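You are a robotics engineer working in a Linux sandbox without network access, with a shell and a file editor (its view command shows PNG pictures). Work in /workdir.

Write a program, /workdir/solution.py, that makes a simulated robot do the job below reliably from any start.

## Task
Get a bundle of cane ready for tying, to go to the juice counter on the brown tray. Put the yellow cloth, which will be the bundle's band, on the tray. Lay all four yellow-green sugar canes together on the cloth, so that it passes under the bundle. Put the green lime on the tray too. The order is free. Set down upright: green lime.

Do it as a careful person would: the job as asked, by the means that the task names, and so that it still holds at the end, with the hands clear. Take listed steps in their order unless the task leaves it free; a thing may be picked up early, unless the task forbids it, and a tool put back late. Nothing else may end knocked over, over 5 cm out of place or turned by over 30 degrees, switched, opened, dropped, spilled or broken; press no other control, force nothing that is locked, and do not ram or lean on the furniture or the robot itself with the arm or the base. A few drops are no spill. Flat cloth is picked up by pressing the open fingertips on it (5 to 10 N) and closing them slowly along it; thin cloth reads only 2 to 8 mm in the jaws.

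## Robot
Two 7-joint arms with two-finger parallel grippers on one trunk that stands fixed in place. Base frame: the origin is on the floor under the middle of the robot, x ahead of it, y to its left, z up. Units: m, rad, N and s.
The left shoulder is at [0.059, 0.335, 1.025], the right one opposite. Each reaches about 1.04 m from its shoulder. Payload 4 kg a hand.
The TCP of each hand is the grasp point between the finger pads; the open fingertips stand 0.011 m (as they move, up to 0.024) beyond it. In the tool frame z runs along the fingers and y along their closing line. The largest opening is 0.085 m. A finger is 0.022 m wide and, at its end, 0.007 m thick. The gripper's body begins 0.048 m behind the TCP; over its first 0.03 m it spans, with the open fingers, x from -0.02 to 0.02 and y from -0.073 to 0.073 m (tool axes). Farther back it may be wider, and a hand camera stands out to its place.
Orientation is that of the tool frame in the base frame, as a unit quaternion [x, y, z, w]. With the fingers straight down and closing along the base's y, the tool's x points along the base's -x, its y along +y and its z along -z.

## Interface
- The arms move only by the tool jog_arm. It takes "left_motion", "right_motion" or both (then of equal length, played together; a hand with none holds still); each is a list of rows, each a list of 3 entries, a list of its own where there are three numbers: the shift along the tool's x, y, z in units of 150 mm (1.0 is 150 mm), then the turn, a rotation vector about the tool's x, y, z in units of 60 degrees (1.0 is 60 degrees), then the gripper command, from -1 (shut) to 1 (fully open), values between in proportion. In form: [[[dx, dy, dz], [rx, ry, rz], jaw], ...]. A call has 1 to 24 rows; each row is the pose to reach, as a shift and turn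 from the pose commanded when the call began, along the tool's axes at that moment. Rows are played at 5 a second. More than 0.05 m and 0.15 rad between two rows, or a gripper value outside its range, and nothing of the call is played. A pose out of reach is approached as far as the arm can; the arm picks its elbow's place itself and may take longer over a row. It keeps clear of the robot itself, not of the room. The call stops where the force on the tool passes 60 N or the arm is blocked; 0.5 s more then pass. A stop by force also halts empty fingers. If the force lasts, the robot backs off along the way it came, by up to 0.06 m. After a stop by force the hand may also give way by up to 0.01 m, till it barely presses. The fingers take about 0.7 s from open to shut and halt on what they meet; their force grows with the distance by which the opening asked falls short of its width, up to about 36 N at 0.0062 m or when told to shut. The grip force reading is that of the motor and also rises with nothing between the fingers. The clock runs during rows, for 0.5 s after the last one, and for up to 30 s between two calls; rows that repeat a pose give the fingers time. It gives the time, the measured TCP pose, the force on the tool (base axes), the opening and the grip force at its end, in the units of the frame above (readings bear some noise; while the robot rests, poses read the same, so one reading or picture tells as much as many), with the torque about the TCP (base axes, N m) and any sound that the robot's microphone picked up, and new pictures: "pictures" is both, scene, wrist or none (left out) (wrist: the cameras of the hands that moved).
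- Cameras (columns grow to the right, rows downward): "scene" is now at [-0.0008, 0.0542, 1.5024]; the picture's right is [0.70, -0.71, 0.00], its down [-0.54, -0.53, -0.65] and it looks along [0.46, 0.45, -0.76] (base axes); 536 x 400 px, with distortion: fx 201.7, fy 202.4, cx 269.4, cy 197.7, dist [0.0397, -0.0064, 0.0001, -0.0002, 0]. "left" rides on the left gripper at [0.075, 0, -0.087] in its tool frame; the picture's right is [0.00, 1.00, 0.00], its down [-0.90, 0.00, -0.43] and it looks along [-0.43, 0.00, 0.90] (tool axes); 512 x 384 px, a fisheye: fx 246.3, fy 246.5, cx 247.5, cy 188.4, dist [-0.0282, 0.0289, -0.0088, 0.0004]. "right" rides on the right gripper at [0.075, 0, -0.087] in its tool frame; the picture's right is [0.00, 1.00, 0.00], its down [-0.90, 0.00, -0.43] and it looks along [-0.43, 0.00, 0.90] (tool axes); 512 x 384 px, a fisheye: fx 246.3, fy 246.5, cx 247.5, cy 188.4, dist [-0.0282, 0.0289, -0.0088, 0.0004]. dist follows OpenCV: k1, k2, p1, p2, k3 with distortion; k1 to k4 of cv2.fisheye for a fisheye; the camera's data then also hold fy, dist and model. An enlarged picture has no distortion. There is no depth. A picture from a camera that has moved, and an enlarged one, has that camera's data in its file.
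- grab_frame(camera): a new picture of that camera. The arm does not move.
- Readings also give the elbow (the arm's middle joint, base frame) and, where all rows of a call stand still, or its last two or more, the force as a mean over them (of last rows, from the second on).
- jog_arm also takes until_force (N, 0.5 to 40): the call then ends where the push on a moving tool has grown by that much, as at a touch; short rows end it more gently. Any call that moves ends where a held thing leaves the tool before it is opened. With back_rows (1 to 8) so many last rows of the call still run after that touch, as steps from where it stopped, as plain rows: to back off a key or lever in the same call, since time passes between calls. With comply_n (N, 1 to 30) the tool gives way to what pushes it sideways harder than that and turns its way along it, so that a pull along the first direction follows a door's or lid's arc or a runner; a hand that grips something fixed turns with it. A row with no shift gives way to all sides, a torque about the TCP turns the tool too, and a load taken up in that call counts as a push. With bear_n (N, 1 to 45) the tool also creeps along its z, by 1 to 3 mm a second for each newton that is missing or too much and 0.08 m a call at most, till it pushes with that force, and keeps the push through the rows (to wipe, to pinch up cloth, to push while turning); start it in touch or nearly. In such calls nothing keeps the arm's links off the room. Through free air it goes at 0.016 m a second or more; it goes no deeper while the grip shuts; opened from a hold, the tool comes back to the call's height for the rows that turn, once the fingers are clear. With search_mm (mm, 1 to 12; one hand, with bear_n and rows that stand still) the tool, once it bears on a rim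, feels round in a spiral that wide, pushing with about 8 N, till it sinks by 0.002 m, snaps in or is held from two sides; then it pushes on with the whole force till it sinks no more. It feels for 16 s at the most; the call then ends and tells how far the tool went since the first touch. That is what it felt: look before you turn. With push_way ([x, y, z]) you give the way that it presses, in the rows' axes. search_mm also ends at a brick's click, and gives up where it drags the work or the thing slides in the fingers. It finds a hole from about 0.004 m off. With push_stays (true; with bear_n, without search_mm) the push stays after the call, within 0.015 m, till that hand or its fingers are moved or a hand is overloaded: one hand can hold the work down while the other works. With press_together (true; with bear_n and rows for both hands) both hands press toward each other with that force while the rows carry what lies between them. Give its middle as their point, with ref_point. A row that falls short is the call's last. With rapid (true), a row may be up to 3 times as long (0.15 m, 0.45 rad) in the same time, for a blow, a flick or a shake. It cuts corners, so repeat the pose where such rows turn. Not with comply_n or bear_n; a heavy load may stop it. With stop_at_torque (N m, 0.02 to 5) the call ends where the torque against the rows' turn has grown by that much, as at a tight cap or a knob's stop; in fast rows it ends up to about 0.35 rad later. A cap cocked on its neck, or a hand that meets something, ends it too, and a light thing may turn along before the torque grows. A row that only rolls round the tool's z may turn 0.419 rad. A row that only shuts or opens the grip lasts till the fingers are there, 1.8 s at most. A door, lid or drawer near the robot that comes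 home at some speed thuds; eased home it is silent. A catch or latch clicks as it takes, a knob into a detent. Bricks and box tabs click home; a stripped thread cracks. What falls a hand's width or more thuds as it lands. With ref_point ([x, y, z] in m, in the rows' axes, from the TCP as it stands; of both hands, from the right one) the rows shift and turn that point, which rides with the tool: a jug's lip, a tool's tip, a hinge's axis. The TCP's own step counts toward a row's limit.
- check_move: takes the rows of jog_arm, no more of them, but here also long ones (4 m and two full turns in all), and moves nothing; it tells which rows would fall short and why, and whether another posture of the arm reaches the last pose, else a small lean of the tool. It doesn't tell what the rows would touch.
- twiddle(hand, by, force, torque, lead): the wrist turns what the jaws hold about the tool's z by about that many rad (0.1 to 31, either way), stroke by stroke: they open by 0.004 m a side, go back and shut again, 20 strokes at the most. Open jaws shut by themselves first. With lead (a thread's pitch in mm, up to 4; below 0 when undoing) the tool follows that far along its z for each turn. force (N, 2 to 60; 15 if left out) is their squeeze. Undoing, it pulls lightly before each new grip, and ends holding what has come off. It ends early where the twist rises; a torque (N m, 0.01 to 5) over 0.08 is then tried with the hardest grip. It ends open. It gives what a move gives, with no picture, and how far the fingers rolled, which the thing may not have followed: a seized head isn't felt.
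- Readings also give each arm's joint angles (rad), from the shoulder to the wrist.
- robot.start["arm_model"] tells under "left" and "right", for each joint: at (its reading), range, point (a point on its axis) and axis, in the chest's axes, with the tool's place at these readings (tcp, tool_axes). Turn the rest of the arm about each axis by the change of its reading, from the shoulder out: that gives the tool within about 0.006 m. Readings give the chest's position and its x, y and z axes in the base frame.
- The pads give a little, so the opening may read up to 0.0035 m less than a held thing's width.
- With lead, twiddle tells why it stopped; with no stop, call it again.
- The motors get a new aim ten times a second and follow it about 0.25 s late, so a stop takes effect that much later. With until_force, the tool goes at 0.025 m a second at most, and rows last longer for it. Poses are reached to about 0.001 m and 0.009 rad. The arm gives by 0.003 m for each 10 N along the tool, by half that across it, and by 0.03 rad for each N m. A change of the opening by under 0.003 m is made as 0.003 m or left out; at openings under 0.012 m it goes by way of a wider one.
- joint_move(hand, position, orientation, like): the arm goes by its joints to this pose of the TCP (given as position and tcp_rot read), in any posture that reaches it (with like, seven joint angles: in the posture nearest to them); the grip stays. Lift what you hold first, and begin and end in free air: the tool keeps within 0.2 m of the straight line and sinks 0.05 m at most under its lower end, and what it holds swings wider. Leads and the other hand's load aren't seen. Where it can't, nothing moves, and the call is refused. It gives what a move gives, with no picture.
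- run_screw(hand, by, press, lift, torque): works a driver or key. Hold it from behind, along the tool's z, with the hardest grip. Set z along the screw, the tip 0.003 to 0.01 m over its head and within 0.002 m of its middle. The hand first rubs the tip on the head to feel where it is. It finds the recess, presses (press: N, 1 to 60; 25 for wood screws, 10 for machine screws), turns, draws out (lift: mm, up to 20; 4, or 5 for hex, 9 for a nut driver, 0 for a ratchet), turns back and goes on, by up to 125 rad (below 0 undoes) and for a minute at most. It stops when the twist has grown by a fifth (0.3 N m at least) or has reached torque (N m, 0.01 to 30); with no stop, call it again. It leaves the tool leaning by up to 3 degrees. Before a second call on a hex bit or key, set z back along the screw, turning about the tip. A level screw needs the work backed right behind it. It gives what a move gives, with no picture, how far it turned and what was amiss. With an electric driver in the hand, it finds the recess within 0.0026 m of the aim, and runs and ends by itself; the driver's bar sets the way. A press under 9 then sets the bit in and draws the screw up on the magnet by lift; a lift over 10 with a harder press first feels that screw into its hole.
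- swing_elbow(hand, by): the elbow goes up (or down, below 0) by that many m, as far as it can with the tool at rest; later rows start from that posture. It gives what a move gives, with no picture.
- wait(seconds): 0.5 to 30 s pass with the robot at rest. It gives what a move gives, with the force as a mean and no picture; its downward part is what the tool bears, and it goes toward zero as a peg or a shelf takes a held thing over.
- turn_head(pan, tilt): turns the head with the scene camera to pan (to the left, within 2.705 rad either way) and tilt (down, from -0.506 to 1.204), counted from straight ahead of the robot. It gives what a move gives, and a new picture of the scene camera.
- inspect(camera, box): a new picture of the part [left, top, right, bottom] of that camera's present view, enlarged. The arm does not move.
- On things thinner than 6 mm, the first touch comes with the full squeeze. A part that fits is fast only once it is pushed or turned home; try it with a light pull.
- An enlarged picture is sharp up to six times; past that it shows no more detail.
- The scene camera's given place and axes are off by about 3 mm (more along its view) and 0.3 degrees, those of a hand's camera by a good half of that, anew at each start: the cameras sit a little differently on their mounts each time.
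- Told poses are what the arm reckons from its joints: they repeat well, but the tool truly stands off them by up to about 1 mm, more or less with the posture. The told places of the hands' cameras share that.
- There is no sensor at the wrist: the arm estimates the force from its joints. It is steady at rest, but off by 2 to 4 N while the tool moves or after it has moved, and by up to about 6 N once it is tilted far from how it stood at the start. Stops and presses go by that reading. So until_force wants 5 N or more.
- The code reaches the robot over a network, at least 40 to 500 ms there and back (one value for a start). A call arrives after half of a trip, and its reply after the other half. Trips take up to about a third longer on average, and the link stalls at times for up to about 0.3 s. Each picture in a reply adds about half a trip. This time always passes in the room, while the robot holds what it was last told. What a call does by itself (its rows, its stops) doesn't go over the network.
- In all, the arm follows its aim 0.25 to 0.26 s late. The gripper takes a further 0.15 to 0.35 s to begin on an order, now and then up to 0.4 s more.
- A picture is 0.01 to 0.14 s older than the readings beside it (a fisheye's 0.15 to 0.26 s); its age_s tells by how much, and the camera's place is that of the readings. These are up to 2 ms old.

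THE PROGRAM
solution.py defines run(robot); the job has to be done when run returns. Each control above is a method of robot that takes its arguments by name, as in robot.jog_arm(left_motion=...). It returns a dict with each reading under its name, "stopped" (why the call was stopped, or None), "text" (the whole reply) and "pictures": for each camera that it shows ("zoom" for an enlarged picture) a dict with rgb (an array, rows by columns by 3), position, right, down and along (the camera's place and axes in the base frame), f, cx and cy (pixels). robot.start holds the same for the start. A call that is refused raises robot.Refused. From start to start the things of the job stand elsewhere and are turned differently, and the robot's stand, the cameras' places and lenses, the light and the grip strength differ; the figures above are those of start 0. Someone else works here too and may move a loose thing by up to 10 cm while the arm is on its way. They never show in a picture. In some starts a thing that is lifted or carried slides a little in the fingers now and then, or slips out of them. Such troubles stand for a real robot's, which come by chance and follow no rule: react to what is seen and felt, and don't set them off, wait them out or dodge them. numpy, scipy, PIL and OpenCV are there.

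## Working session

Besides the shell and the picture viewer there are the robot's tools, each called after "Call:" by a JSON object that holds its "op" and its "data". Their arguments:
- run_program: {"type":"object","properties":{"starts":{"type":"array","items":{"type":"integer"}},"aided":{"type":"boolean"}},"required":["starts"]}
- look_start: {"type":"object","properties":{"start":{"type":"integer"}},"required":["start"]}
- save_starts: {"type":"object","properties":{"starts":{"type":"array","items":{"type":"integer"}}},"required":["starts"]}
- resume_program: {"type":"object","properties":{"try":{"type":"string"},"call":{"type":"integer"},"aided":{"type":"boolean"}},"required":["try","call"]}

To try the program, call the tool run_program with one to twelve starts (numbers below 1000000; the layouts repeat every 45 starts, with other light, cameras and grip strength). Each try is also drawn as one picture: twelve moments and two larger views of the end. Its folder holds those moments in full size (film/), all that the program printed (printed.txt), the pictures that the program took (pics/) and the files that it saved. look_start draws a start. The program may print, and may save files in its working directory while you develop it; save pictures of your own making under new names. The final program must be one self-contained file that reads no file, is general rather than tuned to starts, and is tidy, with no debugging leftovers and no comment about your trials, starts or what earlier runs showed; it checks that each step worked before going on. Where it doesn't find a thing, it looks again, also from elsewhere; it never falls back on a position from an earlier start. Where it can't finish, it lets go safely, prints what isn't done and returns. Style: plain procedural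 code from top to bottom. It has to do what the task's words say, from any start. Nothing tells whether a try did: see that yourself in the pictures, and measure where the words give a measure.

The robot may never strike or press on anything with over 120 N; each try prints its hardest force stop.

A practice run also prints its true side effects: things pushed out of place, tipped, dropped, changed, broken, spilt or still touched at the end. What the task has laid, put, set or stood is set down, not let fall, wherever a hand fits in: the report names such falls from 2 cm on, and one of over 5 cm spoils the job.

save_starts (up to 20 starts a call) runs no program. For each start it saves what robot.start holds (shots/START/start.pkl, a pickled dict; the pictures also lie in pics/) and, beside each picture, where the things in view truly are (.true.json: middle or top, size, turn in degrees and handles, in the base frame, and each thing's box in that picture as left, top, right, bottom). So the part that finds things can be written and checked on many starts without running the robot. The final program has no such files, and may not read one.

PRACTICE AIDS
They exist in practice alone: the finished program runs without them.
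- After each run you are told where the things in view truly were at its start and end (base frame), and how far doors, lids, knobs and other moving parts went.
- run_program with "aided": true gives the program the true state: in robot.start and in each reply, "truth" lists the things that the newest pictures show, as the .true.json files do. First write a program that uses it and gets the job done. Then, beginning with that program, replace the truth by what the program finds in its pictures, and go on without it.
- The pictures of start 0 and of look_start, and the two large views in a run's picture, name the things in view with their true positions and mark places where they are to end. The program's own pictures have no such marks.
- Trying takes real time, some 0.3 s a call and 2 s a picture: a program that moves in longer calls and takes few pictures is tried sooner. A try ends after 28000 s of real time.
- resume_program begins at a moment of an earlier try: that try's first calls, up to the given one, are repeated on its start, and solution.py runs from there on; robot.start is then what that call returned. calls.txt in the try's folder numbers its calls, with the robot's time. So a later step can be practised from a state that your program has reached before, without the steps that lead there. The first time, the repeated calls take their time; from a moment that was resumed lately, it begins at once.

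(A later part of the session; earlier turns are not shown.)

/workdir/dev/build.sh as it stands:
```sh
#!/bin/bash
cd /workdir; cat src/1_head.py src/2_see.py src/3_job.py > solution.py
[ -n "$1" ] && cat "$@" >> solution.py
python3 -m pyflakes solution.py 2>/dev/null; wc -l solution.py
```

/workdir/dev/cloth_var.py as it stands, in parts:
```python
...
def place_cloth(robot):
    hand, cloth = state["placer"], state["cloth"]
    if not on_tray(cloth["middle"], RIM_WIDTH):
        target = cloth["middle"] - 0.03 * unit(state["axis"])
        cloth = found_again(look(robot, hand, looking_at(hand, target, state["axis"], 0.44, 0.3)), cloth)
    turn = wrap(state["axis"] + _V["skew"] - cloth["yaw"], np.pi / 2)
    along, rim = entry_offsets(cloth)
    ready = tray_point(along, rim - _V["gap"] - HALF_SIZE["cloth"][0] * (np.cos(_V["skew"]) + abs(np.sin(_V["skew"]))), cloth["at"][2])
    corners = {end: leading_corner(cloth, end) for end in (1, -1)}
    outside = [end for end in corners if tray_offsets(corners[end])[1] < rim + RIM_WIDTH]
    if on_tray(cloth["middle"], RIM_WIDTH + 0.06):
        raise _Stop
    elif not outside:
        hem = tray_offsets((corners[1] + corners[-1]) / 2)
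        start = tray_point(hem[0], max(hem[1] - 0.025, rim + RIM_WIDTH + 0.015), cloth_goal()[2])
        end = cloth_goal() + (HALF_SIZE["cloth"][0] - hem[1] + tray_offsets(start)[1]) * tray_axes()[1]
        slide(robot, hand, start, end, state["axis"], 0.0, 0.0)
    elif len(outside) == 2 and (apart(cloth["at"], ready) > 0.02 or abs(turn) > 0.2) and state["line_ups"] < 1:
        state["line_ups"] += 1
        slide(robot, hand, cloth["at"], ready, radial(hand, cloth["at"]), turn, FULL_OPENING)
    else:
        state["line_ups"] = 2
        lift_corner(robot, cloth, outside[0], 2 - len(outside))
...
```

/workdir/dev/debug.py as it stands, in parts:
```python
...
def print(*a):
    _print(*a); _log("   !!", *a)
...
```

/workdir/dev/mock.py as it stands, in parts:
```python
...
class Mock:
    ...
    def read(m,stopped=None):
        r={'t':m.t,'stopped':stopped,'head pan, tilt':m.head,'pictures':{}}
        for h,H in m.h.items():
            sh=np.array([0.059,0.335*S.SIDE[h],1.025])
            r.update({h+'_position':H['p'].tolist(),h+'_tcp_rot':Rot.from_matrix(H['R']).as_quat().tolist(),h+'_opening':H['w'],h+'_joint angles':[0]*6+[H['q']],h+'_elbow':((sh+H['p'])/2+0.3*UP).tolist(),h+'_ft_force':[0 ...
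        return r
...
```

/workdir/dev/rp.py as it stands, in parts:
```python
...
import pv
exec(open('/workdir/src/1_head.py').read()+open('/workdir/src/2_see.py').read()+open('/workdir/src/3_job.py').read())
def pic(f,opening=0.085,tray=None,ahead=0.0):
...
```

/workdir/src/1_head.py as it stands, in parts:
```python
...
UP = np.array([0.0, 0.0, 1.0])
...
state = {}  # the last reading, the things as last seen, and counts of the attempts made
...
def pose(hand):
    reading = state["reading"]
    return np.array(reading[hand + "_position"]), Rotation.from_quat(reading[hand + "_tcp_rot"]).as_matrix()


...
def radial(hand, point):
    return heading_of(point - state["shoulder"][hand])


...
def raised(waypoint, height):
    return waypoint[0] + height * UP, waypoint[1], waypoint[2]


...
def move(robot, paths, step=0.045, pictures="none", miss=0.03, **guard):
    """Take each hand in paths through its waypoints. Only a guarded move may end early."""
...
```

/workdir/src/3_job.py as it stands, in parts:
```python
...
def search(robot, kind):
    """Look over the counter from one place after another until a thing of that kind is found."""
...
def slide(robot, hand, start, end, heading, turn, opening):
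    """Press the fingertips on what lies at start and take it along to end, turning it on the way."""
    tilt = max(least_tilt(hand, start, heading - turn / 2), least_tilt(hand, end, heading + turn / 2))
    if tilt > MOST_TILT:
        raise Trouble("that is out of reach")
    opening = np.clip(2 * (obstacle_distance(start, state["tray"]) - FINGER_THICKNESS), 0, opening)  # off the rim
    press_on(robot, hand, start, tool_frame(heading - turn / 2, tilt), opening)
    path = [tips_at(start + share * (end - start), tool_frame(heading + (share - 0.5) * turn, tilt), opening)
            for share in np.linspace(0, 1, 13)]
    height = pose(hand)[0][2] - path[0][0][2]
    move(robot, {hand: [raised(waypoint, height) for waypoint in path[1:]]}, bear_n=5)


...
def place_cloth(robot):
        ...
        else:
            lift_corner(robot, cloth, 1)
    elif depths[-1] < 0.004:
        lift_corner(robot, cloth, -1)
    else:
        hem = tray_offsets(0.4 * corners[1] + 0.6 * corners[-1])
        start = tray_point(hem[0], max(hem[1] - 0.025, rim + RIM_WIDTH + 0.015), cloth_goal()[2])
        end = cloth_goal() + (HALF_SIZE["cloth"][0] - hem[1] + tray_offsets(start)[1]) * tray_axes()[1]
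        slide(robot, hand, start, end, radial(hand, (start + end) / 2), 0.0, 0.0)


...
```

```bash
cd /workdir && cat > dev/hem.py <<'E'
import re,glob,numpy as np,sys
for f in sorted(glob.glob('runs/02[2-9]*/log.txt')+glob.glob('runs/0[3-9]*/log.txt')):
    L=open(f).read().split('\n'); out=[]
    def look(rng):
        for j in rng:
            m=re.search(r'look_at_tray T \((\S+) (\S+) (\S+)\|.*? C \((\S+) (\S+) (\S+)\|',L[j])
            if m: return np.array(list(map(float,m.groups())))
    for i,l in enumerate(L):
        if re.search(r'slide<place_cloth l .* w=0.000',l):
            p=lambda s:np.array(eval(re.search(r'p=(\[.*?\])',s).group(1)))
            a,b=look(range(i,0,-1)),look(range(i,len(L)))
            if a is None or b is None: continue
            F=eval(re.search(r'F=(\[.*?\])',l).group(1)); d=p(l)-p(L[i-1])
            out.append('[fing %.0f cloth %.0f tray %.0f slant %.0f z%.0f Fz %.1f]'%(1e3*np.hypot(*d[:2]),1e3*np.hypot(*(b-a)[3:5]),1e3*np.hypot(*(b-a)[:2]),(a[5]-a[2]+45)%90-45,1e3*(p(l)[2]-0.9),F[2]))
    s=int(f.split('start')[1].split('/')[0])
    if len(sys.argv)<2 or s%45 in (2,8,14) or len(out)>1: print(f.split('/')[1],'L%d'%(s%45),*out)
E
python3 dev/hem.py | cut -c1-250
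```

```text
022_start113 L23 [fing 195 cloth 141 tray 2 slant 36 z30 Fz 5.4]
022_start114 L24 [fing 195 cloth 144 tray 3 slant 31 z30 Fz 2.7]
022_start94 L4 [fing 214 cloth 195 tray 2 slant -11 z31 Fz 5.5]
022_start99 L9 [fing 193 cloth 147 tray 1 slant 30 z30 Fz 5.5]
023_start102 L12 [fing 195 cloth 146 tray 4 slant 29 z30 Fz 4.6]
023_start103 L13 [fing 197 cloth 144 tray 1 slant 30 z30 Fz 2.7]
023_start106 L16 [fing 193 cloth 150 tray 3 slant 30 z30 Fz 4.5]
023_start108 L18 [fing 186 cloth 143 tray 1 slant 27 z31 Fz 5.3]
023_start112 L22 [fing 197 cloth 148 tray 3 slant 30 z30 Fz 4.9]
023_start94 L4 [fing 209 cloth 196 tray 3 slant -11 z30 Fz 7.2]
028_start36 L36 [fing 207 cloth 148 tray 3 slant 37 z31 Fz 6.0]
029_start104 L14 [fing 196 cloth 151 tray 4 slant 30 z31 Fz 3.6]
029_start116 L26 [fing 193 cloth 148 tray 2 slant 28 z31 Fz 4.3]
029_start137 L2 [fing 209 cloth 26 tray 0 slant 32 z34 Fz 1.3] [fing 166 cloth 26 tray 0 slant 17 z30 Fz 0.0] [fing 133 cloth 51 tray 1 slant 8 z30 Fz 0.5]
029_start157 L22 [fing 191 cloth 145 tray 3 slant 29 z30 Fz 4.3]
029_start75 L30 [fing 192 cloth 148 tray 3 slant 30 z30 Fz 3.7]
029_start77 L32 [fing 200 cloth 142 tray 1 slant 35 z31 Fz 3.3]
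029_start79 L34 [fing 210 cloth 189 tray 1 slant 32 z30 Fz 5.3]
029_start81 L36 [fing 205 cloth 153 tray 3 slant 36 z30 Fz 4.4]
029_start82 L37 [fing 199 cloth 146 tray 3 slant 32 z31 Fz 4.3]
029_start83 L38 [fing 195 cloth 156 tray 6 slant 26 z31 Fz 5.0]
029_start90 L0 [fing 191 cloth 140 tray 3 slant 32 z30 Fz 5.1]
029_start98 L8 [fing 197 cloth 148 tray 1 slant 33 z29 Fz 3.0]
035_start225 L0 [fing 199 cloth 142 tray 2 slant 34 z30 Fz 5.4]
035_start227 L2 [fing 213 cloth 53 tray 28 slant 32 z26 Fz 2.9] [fing 160 cloth 132 tray 1 slant 14 z26 Fz 3.4]
035_start228 L3 [fing 197 cloth 145 tray 1 slant 33 z30 Fz 3.1]
035_start229 L4 [fing 197 cloth 166 tray 1 slant 32 z31 Fz 6.5]
035_start231 L6 [fing 195 cloth 146 tray 1 slant 28 z30 Fz 4.6]
035_start233 L8 [fing 193 cloth 82 tray 3 slant 30 z31 Fz 1.5] [fing 85 cloth 75 tray 1 slant -1 z30 Fz 3.3]
035_start235 L10 [fing 203 cloth 154 tray 1 slant 37 z30 Fz 5.5]
035_start239 L14 [fing 190 cloth 149 tray 3 slant 27 z30 Fz 4.0]
035_start245 L20 [fing 193 cloth 140 tray 1 slant 33 z30 Fz 5.6]
035_start254 L29 [fing 195 cloth 145 tray 1 slant 32 z30 Fz 4.7]
037_start225 L0 [fing 193 cloth 143 tray 1 slant 32 z30 Fz 4.4]
037_start227 L2 [fing 222 cloth 53 tray 29 slant 32 z29 Fz 1.7] [fing 176 cloth 35 tray 0 slant 17 z28 Fz 2.1] [fing 131 cloth 45 tray 4 slant 4 z28 Fz 0.2]
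037_start228 L3 [fing 190 cloth 142 tray 1 slant 32 z30 Fz 4.6]
037_start231 L6 [fing 190 cloth 142 tray 1 slant 27 z30 Fz 5.6]
037_start233 L8 [fing 189 cloth 20 tray 1 slant 31 z38 Fz 1.5] [fing 158 cloth 30 tray 1 slant 21 z31 Fz -0.3] [fing 120 cloth 57 tray 0 slant 8 z32 Fz -0.6]
037_start235 L10 [fing 200 cloth 146 tray 1 slant 36 z30 Fz 5.8]
037_start239 L14 [fing 191 cloth 37 tray 0 slant 28 z35 Fz 0.6] [fing 141 cloth 48 tray 1 slant 10 z32 Fz 1.0] [fing 86 cloth 81 tray 3 slant -3 z31 Fz 3.9]
037_start270 L0 [fing 195 cloth 142 tray 1 slant 31 z31 Fz 3.8]
037_start272 L2 [fing 217 cloth 53 tray 24 slant 32 z32 Fz -0.1] [fing 167 cloth 111 tray 1 slant 14 z30 Fz 2.6]
037_start284 L14 [fing 195 cloth 18 tray 1 slant 31 z41 Fz 1.2] [fing 169 cloth 18 tray 1 slant 22 z37 Fz 0.8] [fing 145 cloth 38 tray 1 slant 13 z35 Fz 0.6] [fing 99 cloth 79 tray 1 slant 3 z31 Fz 0.2]
```

```bash
cd /workdir && cat dev/cloth_only.py; python3 - <<'E'
p='/workdir/src/3_job.py'; s=open(p).read()
def rep(a,b,n=1):
    global s
    assert s.count(a)==n,(a,s.count(a)); s=s.replace(a,b)
rep('slide(robot, hand, start, end, radial(hand, (start + end) / 2), 0.0, 0.0)','slide(robot, hand, start, end, state["axis"], 0.0, 0.0)')
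rep('''    move(robot, {hand: [raised(waypoint, height) for waypoint in path[1:]]}, bear_n=5)
''','''    down = (-UP @ pose(hand)[1]).tolist()
    move(robot, {hand: [raised(waypoint, height) for waypoint in path[1:]]}, bear_n=5, push_way=down)
''')
open(p,'w').write(s)
E
```

```text
class _Stop(Exception): pass
def place_lime(robot): raise _Stop
def place_canes(robot): raise _Stop
_run2 = run
def run(robot):
    try: _run2(robot)
    except _Stop: pass
```

```bash
cd /workdir && sh dev/build.sh dev/debug.py dev/cloth_only.py
```

```text
1465 solution.py
```

Call:
{"op": "run_program", "data": {"starts": [227,272,233,284], "aided": true}}

```text
start 227: the program ran to its end; ended at 82 s after 28 calls; force stops 0; side effects: none; picture: runs/038_start227/film.png
truly, at the start (base frame, m): yellow wiping cloth middle [0.598, -0.176, 0.901], its own corners [[0.6, -0.017, 0.901], [0.442, -0.167, 0.902], [0.593, -0.327, 0.901], [0.751, -0.177, 0.902]], 100% lying open; tray1 top [0.873, 0.134, 0.904], turned 47.0 degrees; sugar cane middle [0.559, -0.361, 0.914], turned -135.0 degrees; sugar cane middle [0.513, -0.407, 0.914], turned -135.0 degrees; sugar cane middle [0.467, -0.453, 0.914], turned -135.0 degrees; sugar cane middle [0.424, -0.495, 0.914], turned -135.0 degrees; green lime middle [0.805, -0.544, 0.926], turned 12.0 degrees; sanitiser dispenser button middle [0.713, -0.572, 1.345], slid to -0.0 (shut 0.0, open 0.004)
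truly, at the end (base frame, m): yellow wiping cloth middle [0.905, 0.106, 0.905], its own corners [[0.9, 0.264, 0.905], [0.75, 0.106, 0.906], [0.91, -0.045, 0.905], [1.054, 0.114, 0.905]], 100% lying open; tray1 top [0.873, 0.134, 0.904], turned 47.0 degrees; sugar cane middle [0.559, -0.361, 0.914], turned -135.0 degrees; sugar cane middle [0.513, -0.407, 0.914], turned -135.0 degrees; sugar cane middle [0.467, -0.453, 0.914], turned -135.0 degrees; sugar cane middle [0.424, -0.495, 0.914], turned -135.0 degrees; green lime middle [0.805, -0.544, 0.926], turned 12.0 degrees; serving tray middle [0.873, 0.134, 0.909], turned 47.0 degrees; washed lettuce middle [1.078, 0.378, 0.93], turned -154.0 degrees; side plate middle [1.078, 0.378, 0.91], turned -18.0 degrees; sanitiser dispenser button middle [0.713, -0.572, 1.345], slid to -0.0 (shut 0.0, open 0.004); kitchen scale tare button middle [0.943, -0.144, 0.919], slid to -0.0 (shut 0.0, open 0.002); vegetable bench top drawer middle [0.86, 0.06, 0.717], slid to 0.0 (shut 0.0, open 0.432)
truly, parts that move: sanitiser dispenser button slides from 0 (shut) to 4 (open) mm: -0 at the start, -0 to -0 on the way, -0 at the end; kitchen scale tare button slides from 0 (shut) to 2 (open) mm: -0 at the start, -0 to -0 on the way, -0 at the end; vegetable bench top drawer slides from 0 (shut) to 432 (open) mm: 0 at the start, 0 to 0 on the way, 0 at the end; spray bottle trigger turns from 0 (shut) to 20 (open) degrees: -0 at the start, -0 to -0 on the way, -0 at the end; salad spinner crank turns from 0 (shut) to 360 (open) degrees: 0 at the start, 0 to 0 on the way, 0 at the end

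start 272: the program ran to its end; ended at 88 s after 29 calls; force stops 0; side effects: none; picture: runs/038_start272/film.png
truly, at the start (base frame, m): yellow wiping cloth middle [0.598, -0.176, 0.901], its own corners [[0.6, -0.017, 0.901], [0.442, -0.167, 0.902], [0.593, -0.327, 0.901], [0.751, -0.177, 0.902]], 100% lying open; tray1 top [0.873, 0.134, 0.904], turned 47.0 degrees; sugar cane middle [0.559, -0.361, 0.914], turned -135.0 degrees; sugar cane middle [0.513, -0.407, 0.914], turned -135.0 degrees; sugar cane middle [0.467, -0.453, 0.914], turned -135.0 degrees; sugar cane middle [0.424, -0.495, 0.914], turned -135.0 degrees; green lime middle [0.805, -0.544, 0.926], turned 12.0 degrees
truly, at the end (base frame, m): yellow wiping cloth middle [0.901, 0.106, 0.905], its own corners [[0.893, 0.264, 0.905], [0.746, 0.103, 0.906], [0.908, -0.045, 0.905], [1.05, 0.117, 0.905]], 100% lying open; tray1 top [0.873, 0.134, 0.904], turned 47.0 degrees; sugar cane middle [0.559, -0.361, 0.914], turned -135.0 degrees; sugar cane middle [0.513, -0.407, 0.914], turned -135.0 degrees; sugar cane middle [0.467, -0.453, 0.914], turned -135.0 degrees; sugar cane middle [0.424, -0.495, 0.914], turned -135.0 degrees; green lime middle [0.805, -0.544, 0.926], turned 12.0 degrees; serving tray middle [0.873, 0.134, 0.909], turned 47.0 degrees; washed lettuce middle [1.078, 0.378, 0.93], turned -154.0 degrees; sanitiser dispenser button middle [0.713, -0.572, 1.345], slid to -0.0 (shut 0.0, open 0.004); side plate middle [1.078, 0.378, 0.91], turned -18.0 degrees; kitchen scale tare button middle [0.943, -0.144, 0.919], slid to -0.0 (shut 0.0, open 0.002); vegetable bench top drawer middle [0.86, 0.06, 0.717], slid to 0.0 (shut 0.0, open 0.432)
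truly, parts that move: sanitiser dispenser button slides from 0 (shut) to 4 (open) mm: -0 at the start, -0 to -0 on the way, -0 at the end; kitchen scale tare button slides from 0 (shut) to 2 (open) mm: -0 at the start, -0 to -0 on the way, -0 at the end; vegetable bench top drawer slides from 0 (shut) to 432 (open) mm: 0 at the start, 0 to 0 on the way, 0 at the end; spray bottle trigger turns from 0 (shut) to 20 (open) degrees: -0 at the start, -0 to -0 on the way, -0 at the end; salad spinner crank turns from 0 (shut) to 360 (open) degrees: 0 at the start, 0 to 0 on the way, 0 at the end

start 233: the program ran to its end; ended at 77 s after 26 calls; force stops 0; side effects: none; picture: runs/038_start233/film.png
truly, at the start (base frame, m): yellow wiping cloth middle [0.668, -0.176, 0.901], its own corners [[0.671, -0.017, 0.901], [0.513, -0.167, 0.902], [0.664, -0.327, 0.901], [0.822, -0.177, 0.902]], 100% lying open; tray1 top [0.87, 0.073, 0.904], turned 136.0 degrees; sugar cane middle [0.629, -0.361, 0.914], turned -135.0 degrees; sugar cane middle [0.583, -0.407, 0.914], turned -135.0 degrees; sugar cane middle [0.537, -0.453, 0.914], turned -135.0 degrees; sugar cane middle [0.495, -0.495, 0.914], turned -135.0 degrees; green lime middle [0.846, -0.542, 0.926], turned 12.0 degrees; sanitiser dispenser button middle [0.784, -0.572, 1.345], slid to -0.0 (shut 0.0, open 0.004)
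truly, at the end (base frame, m): yellow wiping cloth middle [0.828, 0.03, 0.905], its own corners [[0.823, 0.188, 0.905], [0.673, 0.031, 0.906], [0.832, -0.121, 0.905], [0.976, 0.037, 0.906]], 100% lying open; tray1 top [0.87, 0.073, 0.904], turned 136.0 degrees; sugar cane middle [0.629, -0.361, 0.914], turned -135.0 degrees; sugar cane middle [0.583, -0.407, 0.914], turned -135.0 degrees; sugar cane middle [0.537, -0.453, 0.914], turned -135.0 degrees; sugar cane middle [0.495, -0.495, 0.914], turned -135.0 degrees; green lime middle [0.846, -0.542, 0.926], turned 12.0 degrees; serving tray middle [0.87, 0.073, 0.909], turned 136.0 degrees; kitchen scale tare button middle [1.014, -0.144, 0.919], slid to -0.0 (shut 0.0, open 0.002); vegetable bench top drawer middle [0.93, 0.06, 0.717], slid to 0.0 (shut 0.0, open 0.432)
truly, parts that move: sanitiser dispenser button slides from 0 (shut) to 4 (open) mm: -0 at the start, -0 to -0 on the way, -0 at the end; kitchen scale tare button slides from 0 (shut) to 2 (open) mm: -0 at the start, -0 to -0 on the way, -0 at the end; vegetable bench top drawer slides from 0 (shut) to 432 (open) mm: 0 at the start, 0 to 0 on the way, 0 at the end; salad spinner crank turns from 0 (shut) to 360 (open) degrees: 0 at the start, 0 to 0 on the way, 0 at the end

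start 284: the program ran to its end; ended at 73 s after 25 calls; force stops 0; side effects: none; picture: runs/038_start284/film.png
truly, at the start (base frame, m): yellow wiping cloth middle [0.598, -0.176, 0.901], its own corners [[0.6, -0.017, 0.901], [0.442, -0.167, 0.902], [0.593, -0.327, 0.901], [0.751, -0.177, 0.902]], 100% lying open; tray1 top [0.842, 0.046, 0.904], turned -43.0 degrees; sugar cane middle [0.559, -0.361, 0.914], turned -135.0 degrees; sugar cane middle [0.513, -0.407, 0.914], turned -135.0 degrees; sugar cane middle [0.467, -0.453, 0.914], turned -135.0 degrees; sugar cane middle [0.424, -0.495, 0.914], turned -135.0 degrees; green lime middle [0.827, -0.527, 0.926], turned 127.0 degrees; sanitiser dispenser button middle [0.713, -0.572, 1.345], slid to -0.0 (shut 0.0, open 0.004)
truly, at the end (base frame, m): yellow wiping cloth middle [0.802, 0.003, 0.905], its own corners [[0.795, 0.162, 0.905], [0.647, 0.002, 0.906], [0.808, -0.148, 0.905], [0.95, 0.012, 0.905]], 100% lying open; tray1 top [0.842, 0.046, 0.904], turned -43.0 degrees; sugar cane middle [0.559, -0.361, 0.914], turned -135.0 degrees; sugar cane middle [0.513, -0.407, 0.914], turned -135.0 degrees; sugar cane middle [0.467, -0.453, 0.914], turned -135.0 degrees; sugar cane middle [0.424, -0.495, 0.914], turned -135.0 degrees; green lime middle [0.827, -0.527, 0.926], turned 127.0 degrees; serving tray middle [0.842, 0.046, 0.909], turned -43.0 degrees; kitchen scale tare button middle [0.943, -0.144, 0.919], slid to -0.0 (shut 0.0, open 0.002); sanitiser dispenser button middle [0.713, -0.572, 1.345], slid to -0.0 (shut 0.0, open 0.004); vegetable bench top drawer middle [0.86, 0.06, 0.717], slid to 0.0 (shut 0.0, open 0.432); kitchen scale middle [1.043, -0.166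, 0.909], turned -135.0 degrees
truly, parts that move: sanitiser dispenser button slides from 0 (shut) to 4 (open) mm: -0 at the start, -0 to -0 on the way, -0 at the end; kitchen scale tare button slides from 0 (shut) to 2 (open) mm: -0 at the start, -0 to -0 on the way, -0 at the end; vegetable bench top drawer slides from 0 (shut) to 432 (open) mm: 0 at the start, 0 to 0 on the way, 0 at the end; spray bottle trigger turns from 0 (shut) to 20 (open) degrees: -0 at the start, -0 to -0 on the way, -0 at the end; salad spinner crank turns from 0 (shut) to 360 (open) degrees: 0 at the start, 0 to 0 on the way, 0 at the end
```

```bash
cd /workdir; python3 dev/hem.py | cut -c1-250 | tail -4
```

```text
038_start227 L2 [fing 217 cloth 160 tray 2 slant 32 z28 Fz 5.4]
038_start233 L8 [fing 189 cloth 146 tray 1 slant 30 z30 Fz 5.3]
038_start272 L2 [fing 208 cloth 161 tray 3 slant 26 z28 Fz 4.4]
038_start284 L14 [fing 197 cloth 153 tray 1 slant 31 z30 Fz 4.9]
```

```bash
cd /workdir && grep -B9 -A8 "does not lie" runs/037_start233/log.txt | sed 's/ K (0.*//' | cut -c1-200; echo; grep -B14 -A4 "keeps its" runs/037_start235/log.txt | grep -v "# " | cut -c1-200; echo;  grep -B14 -A8 "wound up" runs/037_start270/log.txt | grep -v "# look_at\|found_" | cut -c1-200
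```

```text
   @ C[0.822, 0.023, 0.905] yNone tNone 0.91 K[0.853, 0.052, 0.919] y-134.0 t90  K[0.833, 0.032, 0.919] y-134.0 t90  K[0.792, -0.011, 0.92] y-134.0 t90 
   # look_at_tray T (0.870 0.071 46|0.51 0.00) C (0.812 0.016 43|0.34 0.10) area 0.34 L (0.931 0.187 -1|0.88 0.12)
121 323.0 look<look_at_peel l p=[0.802, 0.209, 1.012] w=0.0852 F=[0.2, 1.4, 0.9] q=[0.1, 0.9, -0.1, 0.5, 0.1, 1.3, 0.0] 
   # found_again (0.930 0.188 0|0.93 0.07)
122 325.1 look<look_at_peel l p=[0.904, 0.305, 1.002] w=0.0852 F=[-1.5, 1.7, 1.6] q=[-0.0, 1.0, -0.1, 0.6, -0.0, 0.9, 0.2] 
   # found_again (0.930 0.188 -1|0.94 0.06)
123 327.5 look<look_at_peel l p=[0.869, 0.086, 1.001] w=0.0852 F=[-1.0, 0.3, 1.9] q=[0.3, 1.0, 0.0, 0.6, 0.1, 0.9, -0.2] 
   @ L[1.012, 0.137, 0.93] y115.0 t0 
   # found_again (1.013 0.137 0|0.90 0.10)
   !! the lime does not lie still; looking again
124 329.9 look_at_tray<g l p=[0.792, 0.14, 1.121] w=0.0852 F=[-1.8, 1.2, 1.5] q=[0.0, 0.8, -0.3, 0.6, -0.1, 1.3, 0.6] 
   # look_at_tray T (0.870 0.071 46|0.51 0.00) C (0.812 0.017 43|0.33 0.11) area 0.33 L (1.011 0.136 1|0.89 0.11)
125 333.1 look<look_at_peel l p=[0.867, 0.166, 1.005] w=0.0852 F=[-1.2, 3.0, 0.5] q=[0.2, 1.0, -0.1, 0.5, 0.0, 1.1, -0.0] 
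   # found_again (1.012 0.137 -0|0.93 0.07)
126 335.3 look<look_at_peel l p=[0.975, 0.257, 0.99] w=0.0852 F=[-0.7, 1.7, -0.1] q=[-0.0, 1.1, -0.2, 0.6, -0.0, 0.6, 0.2] 
   # found_again (1.012 0.137 0|0.93 0.07)
127 337.9 look<look_at_peel l p=[0.932, 0.041, 0.99] w=0.0852 F=[-3.0, 1.6, 1.0] q=[0.4, 1.1, 0.1, 0.6, 0.1, 0.6, -0.2] 
   # found_again (1.013 0.137 2|0.92 0.08)

54 154.2 bring<place_lime r p=[0.856, -0.128, 1.036] w=0.0848 F=[1.4, 4.0, 2.1] q=[0.8, 0.9, 0.6, 1.2, 0.9, 0.5, -1.6] 
55 156.3 bring<place_lime r p=[0.93, -0.154, 0.967] w=0.0680 F=[1.1, 3.1, 2.0] q=[0.6, 1.1, 0.5, 0.9, 0.8, 0.5, -1.5] 
56 157.6 bring<place_lime r p=[0.929, -0.153, 0.968] w=0.0680 F=[0.9, 2.9, 2.6] q=[0.6, 1.1, 0.5, 0.9, 0.8, 0.5, -1.5] 
57 160.9 feel_to<grasp r p=[0.978, -0.169, 0.927] w=0.0680 F=[2.5, 2.4, 1.4] q=[0.5, 1.3, 0.4, 0.7, 0.8, 0.5, -1.4] 
58 162.8 set_jaws<grasp<bring r p=[0.978, -0.169, 0.927] w=0.0459 F=[2.4, 3.5, 1.4] q=[0.5, 1.3, 0.4, 0.7, 0.8, 0.5, -1.4] 
59 167.1 carry<bring r p=[0.776, -0.121, 0.973] w=0.0459 F=[0.7, 2.7, 0.9] q=[1.0, 1.1, 1.3, 1.8, 0.7, -0.9, -1.5] 
60 170.1 feel_to<carry r p=[0.776, -0.121, 0.927] w=0.0459 F=[1.6, 2.0, 2.5] q=[1.0, 1.2, 1.3, 1.8, 0.6, -1.0, -1.4] row 10 (right hand): TOUCH
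61 171.5 set_jaws<carry<bring r p=[0.775, -0.121, 0.927] w=0.0680 F=[1.8, 2.1, 3.1] q=[1.0, 1.2, 1.3, 1.8, 0.6, -1.0, -1.4] 
62 175.5 untwist<run r p=[0.46, -0.461, 1.111] w=0.0848 F=[0.0, 3.0, 0.0] q=[0.6, 0.6, 1.6, 1.4, 2.5, -1.8, -2.0] 
63 178.2 untwist<run<run r p=[0.46, -0.461, 1.111] w=0.0848 F=[-1.3, 1.5, -1.3] q=[0.1, 0.3, 0.6, 1.4, 3.0, -1.5, -2.5] 
   !! the right arm keeps its posture: it found no way there; nothing moved
64 179.5 look_at_tray<g l p=[0.587, 0.323, 1.13] w=0.0848 F=[-0.2, 0.6, 2.1] q=[0.1, 0.3, 0.1, 1.3, -0.1, 1.3, 0.1] 
   @ L[0.777, -0.12, 0.926] y-7.0 t0 

   !! LEAN 76 toward 210, counter, truly 76
118 327.0 tilt_lime<check_lime l p=[0.61, 0.256, 0.993] w=0.0680 F=[0.5, 0.7, 1.4] q=[-0.0, 0.7, -0.3, 1.1, 0.2, 1.4, -0.2] 
119 330.2 feel_to<grasp l p=[0.612, 0.256, 0.928] w=0.0680 F=[-0.2, 0.2, 1.1] q=[-0.0, 0.7, -0.3, 1.3, 0.2, 1.2, -0.2] 
120 331.6 set_jaws<grasp<tilt_lime l p=[0.612, 0.256, 0.929] w=0.0490 F=[-0.3, 0.2, 3.1] q=[-0.0, 0.7, -0.3, 1.3, 0.2, 1.2, -0.2] 
121 335.3 carry<tilt_lime l p=[0.629, 0.262, 0.974] w=0.0490 F=[-0.3, 1.0, -0.1] q=[1.1, 0.9, 0.9, 1.7, 0.8, 0.7, -2.1] 
122 338.3 feel_to<carry l p=[0.629, 0.264, 0.929] w=0.0490 F=[1.3, 0.7, 2.0] q=[1.1, 1.0, 0.9, 1.8, 0.8, 0.7, -2.2] row 11 (left hand): TOUCH 
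123 339.4 set_jaws<carry<tilt_lime l p=[0.629, 0.264, 0.929] w=0.0680 F=[1.4, 1.0, 1.2] q=[1.1, 1.0, 0.9, 1.8, 0.8, 0.7, -2.2] 
   !! TIPPED ON PURPOSE
124 343.7 look_at_tray<g l p=[0.273, 0.706, 1.118] w=0.0853 F=[0.8, -0.8, 1.2] q=[1.3, -0.6, 1.7, 1.3, 0.6, 1.7, -0.2] 
   @ L[0.63, 0.275, 0.923] y-162.0 t110 
   # plan_carry left h=-0.12 t=0.30 s=1.5 room=0.174 (0.168 0.827 0|0.00 0.00)
125 348.3 bring<place_lime l p=[0.622, 0.265, 1.098] w=0.0853 F=[0.2, 0.4, 0.2] q=[2.6, -0.6, 1.9, 1.3, 0.7, 1.4, -0.5] 
   !! the left arm has wound up; looking again
126 352.6 untwist<run l p=[0.196, 0.731, 1.109] w=0.0853 F=[0.0, -0.5, 0.5] q=[1.0, -0.6, 1.6, 1.4, 0.6, 1.7, -0.1] 
127 354.7 untwist<run<run l p=[0.196, 0.731, 1.109] w=0.0853 F=[0.0, 0.2, 0.2] q=[1.2, -0.3, 2.3, 1.4, 0.3, 1.6, 0.3] 
128 361.9 untwist<run<run l p=[0.195, 0.73, 1.11] w=0.0853 F=[0.2, 0.9, 1.1] q=[-1.3, 0.3, -0.1, 1.4, 0.0, 1.5, 0.4] 
129 363.6 look_at_tray<g l p=[0.253, 0.729, 1.119] w=0.0853 F=[0.0, 0.0, 0.7] q=[-1.2, 0.3, -0.1, 1.2, 0.0, 1.6, 0.3] 
   # plan_carry left h=-0.12 t=0.30 s=1.5 room=0.174 (0.169 0.828 0|0.00 0.00)
130 368.4 bring<place_lime l p=[0.624, 0.266, 1.097] w=0.0853 F=[1.4, 0.5, 0.4] q=[-0.2, 0.4, -0.5, 1.2, 0.3, 1.2, -0.2] 
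```

```bash
cd /workdir && python3 dev/peel12.py 2>&1 | grep -v "(0, 2)" | head -40; grep -h "found_again" -B1 runs/037_start228/log.txt | grep -A1 look_at_peel | grep -v "^--" | cut -c1-100 | tail -24
```

```text
  wrong 037_start228.6 True 0 76.0 76.0
(0, 1, 2) 151 err med 0 max 76; up ratio max 1.21 tipped min 1.12; misfit max 0.0284; 0.09s
  wrong 037_start227.3 True 76 0.0 76.0
  wrong 035_start228.6 True 76 76.0 145.88883254262385
  wrong 037_start228.6 True 0 76.0 76.0
  wrong 037_start228.8 True 0 110.0 110.0
(1, 2) 151 err med 0 max 146; up ratio max 1.32 tipped min 1.13; misfit max 0.0275; 0.06s
197 505.8 look<look_at_peel r p=[0.57, -0.273, 1.008] w=0.0848 F=[-0.4, -0.6, 0.8] q=[-0.2, 0.4, -0.
   # found_again (0.697 -0.257 1|1.00 0.00)
198 507.9 look<look_at_peel r p=[0.668, -0.151, 1.008] w=0.0848 F=[-0.7, 0.2, 0.4] q=[0.1, 0.6, -0.3
   # found_again (0.694 -0.260 1|0.99 0.01)
199 510.2 look<look_at_peel r p=[0.688, -0.372, 1.008] w=0.0848 F=[0.2, -1.0, -1.9] q=[-0.3, 0.6, -0
   # found_again (0.695 -0.254 0|0.98 0.02)
219 562.3 look<look_at_peel l p=[0.628, 0.444, 1.012] w=0.0852 F=[1.9, -0.3, -3.2] q=[-0.4, 0.5, -0.
   # found_again (0.752 0.466 1|0.93 0.07)
220 564.4 look<look_at_peel l p=[0.713, 0.571, 1.012] w=0.0852 F=[2.0, 0.5, -1.0] q=[-0.5, 0.8, -0.3
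   # found_again (0.752 0.468 -1|0.86 0.14)
221 566.6 look<look_at_peel l p=[0.756, 0.356, 1.012] w=0.0852 F=[2.8, 1.2, -1.2] q=[-0.1, 0.8, -0.2
   # found_again (0.752 0.467 0|0.91 0.09)
234 601.7 look<look_at_peel r p=[0.568, -0.273, 1.009] w=0.0852 F=[0.7, -0.3, 0.5] q=[-0.2, 0.4, -0.
   # found_again (0.695 -0.256 0|1.00 0.00)
235 603.7 look<look_at_peel r p=[0.664, -0.15, 1.008] w=0.0852 F=[-0.8, -0.5, -0.7] q=[0.1, 0.6, -0.
   # found_again (0.692 -0.259 1|0.99 0.01)
236 606.0 look<look_at_peel r p=[0.685, -0.371, 1.008] w=0.0852 F=[1.3, 0.6, 1.2] q=[-0.3, 0.6, -0.4
   # found_again (0.692 -0.253 1|0.98 0.02)
256 658.3 look<look_at_peel l p=[0.628, 0.443, 1.012] w=0.0848 F=[3.2, 0.7, -2.5] q=[-0.4, 0.5, -0.4
   # found_again (0.753 0.466 1|0.94 0.06)
257 660.4 look<look_at_peel l p=[0.715, 0.572, 1.012] w=0.0848 F=[2.1, 1.0, -2.0] q=[-0.5, 0.8, -0.4
   # found_again (0.754 0.468 -0|0.88 0.12)
258 662.6 look<look_at_peel l p=[0.756, 0.357, 1.012] w=0.0848 F=[1.7, 1.6, -2.3] q=[-0.1, 0.8, -0.3
   # found_again (0.754 0.466 0|0.91 0.09)
```

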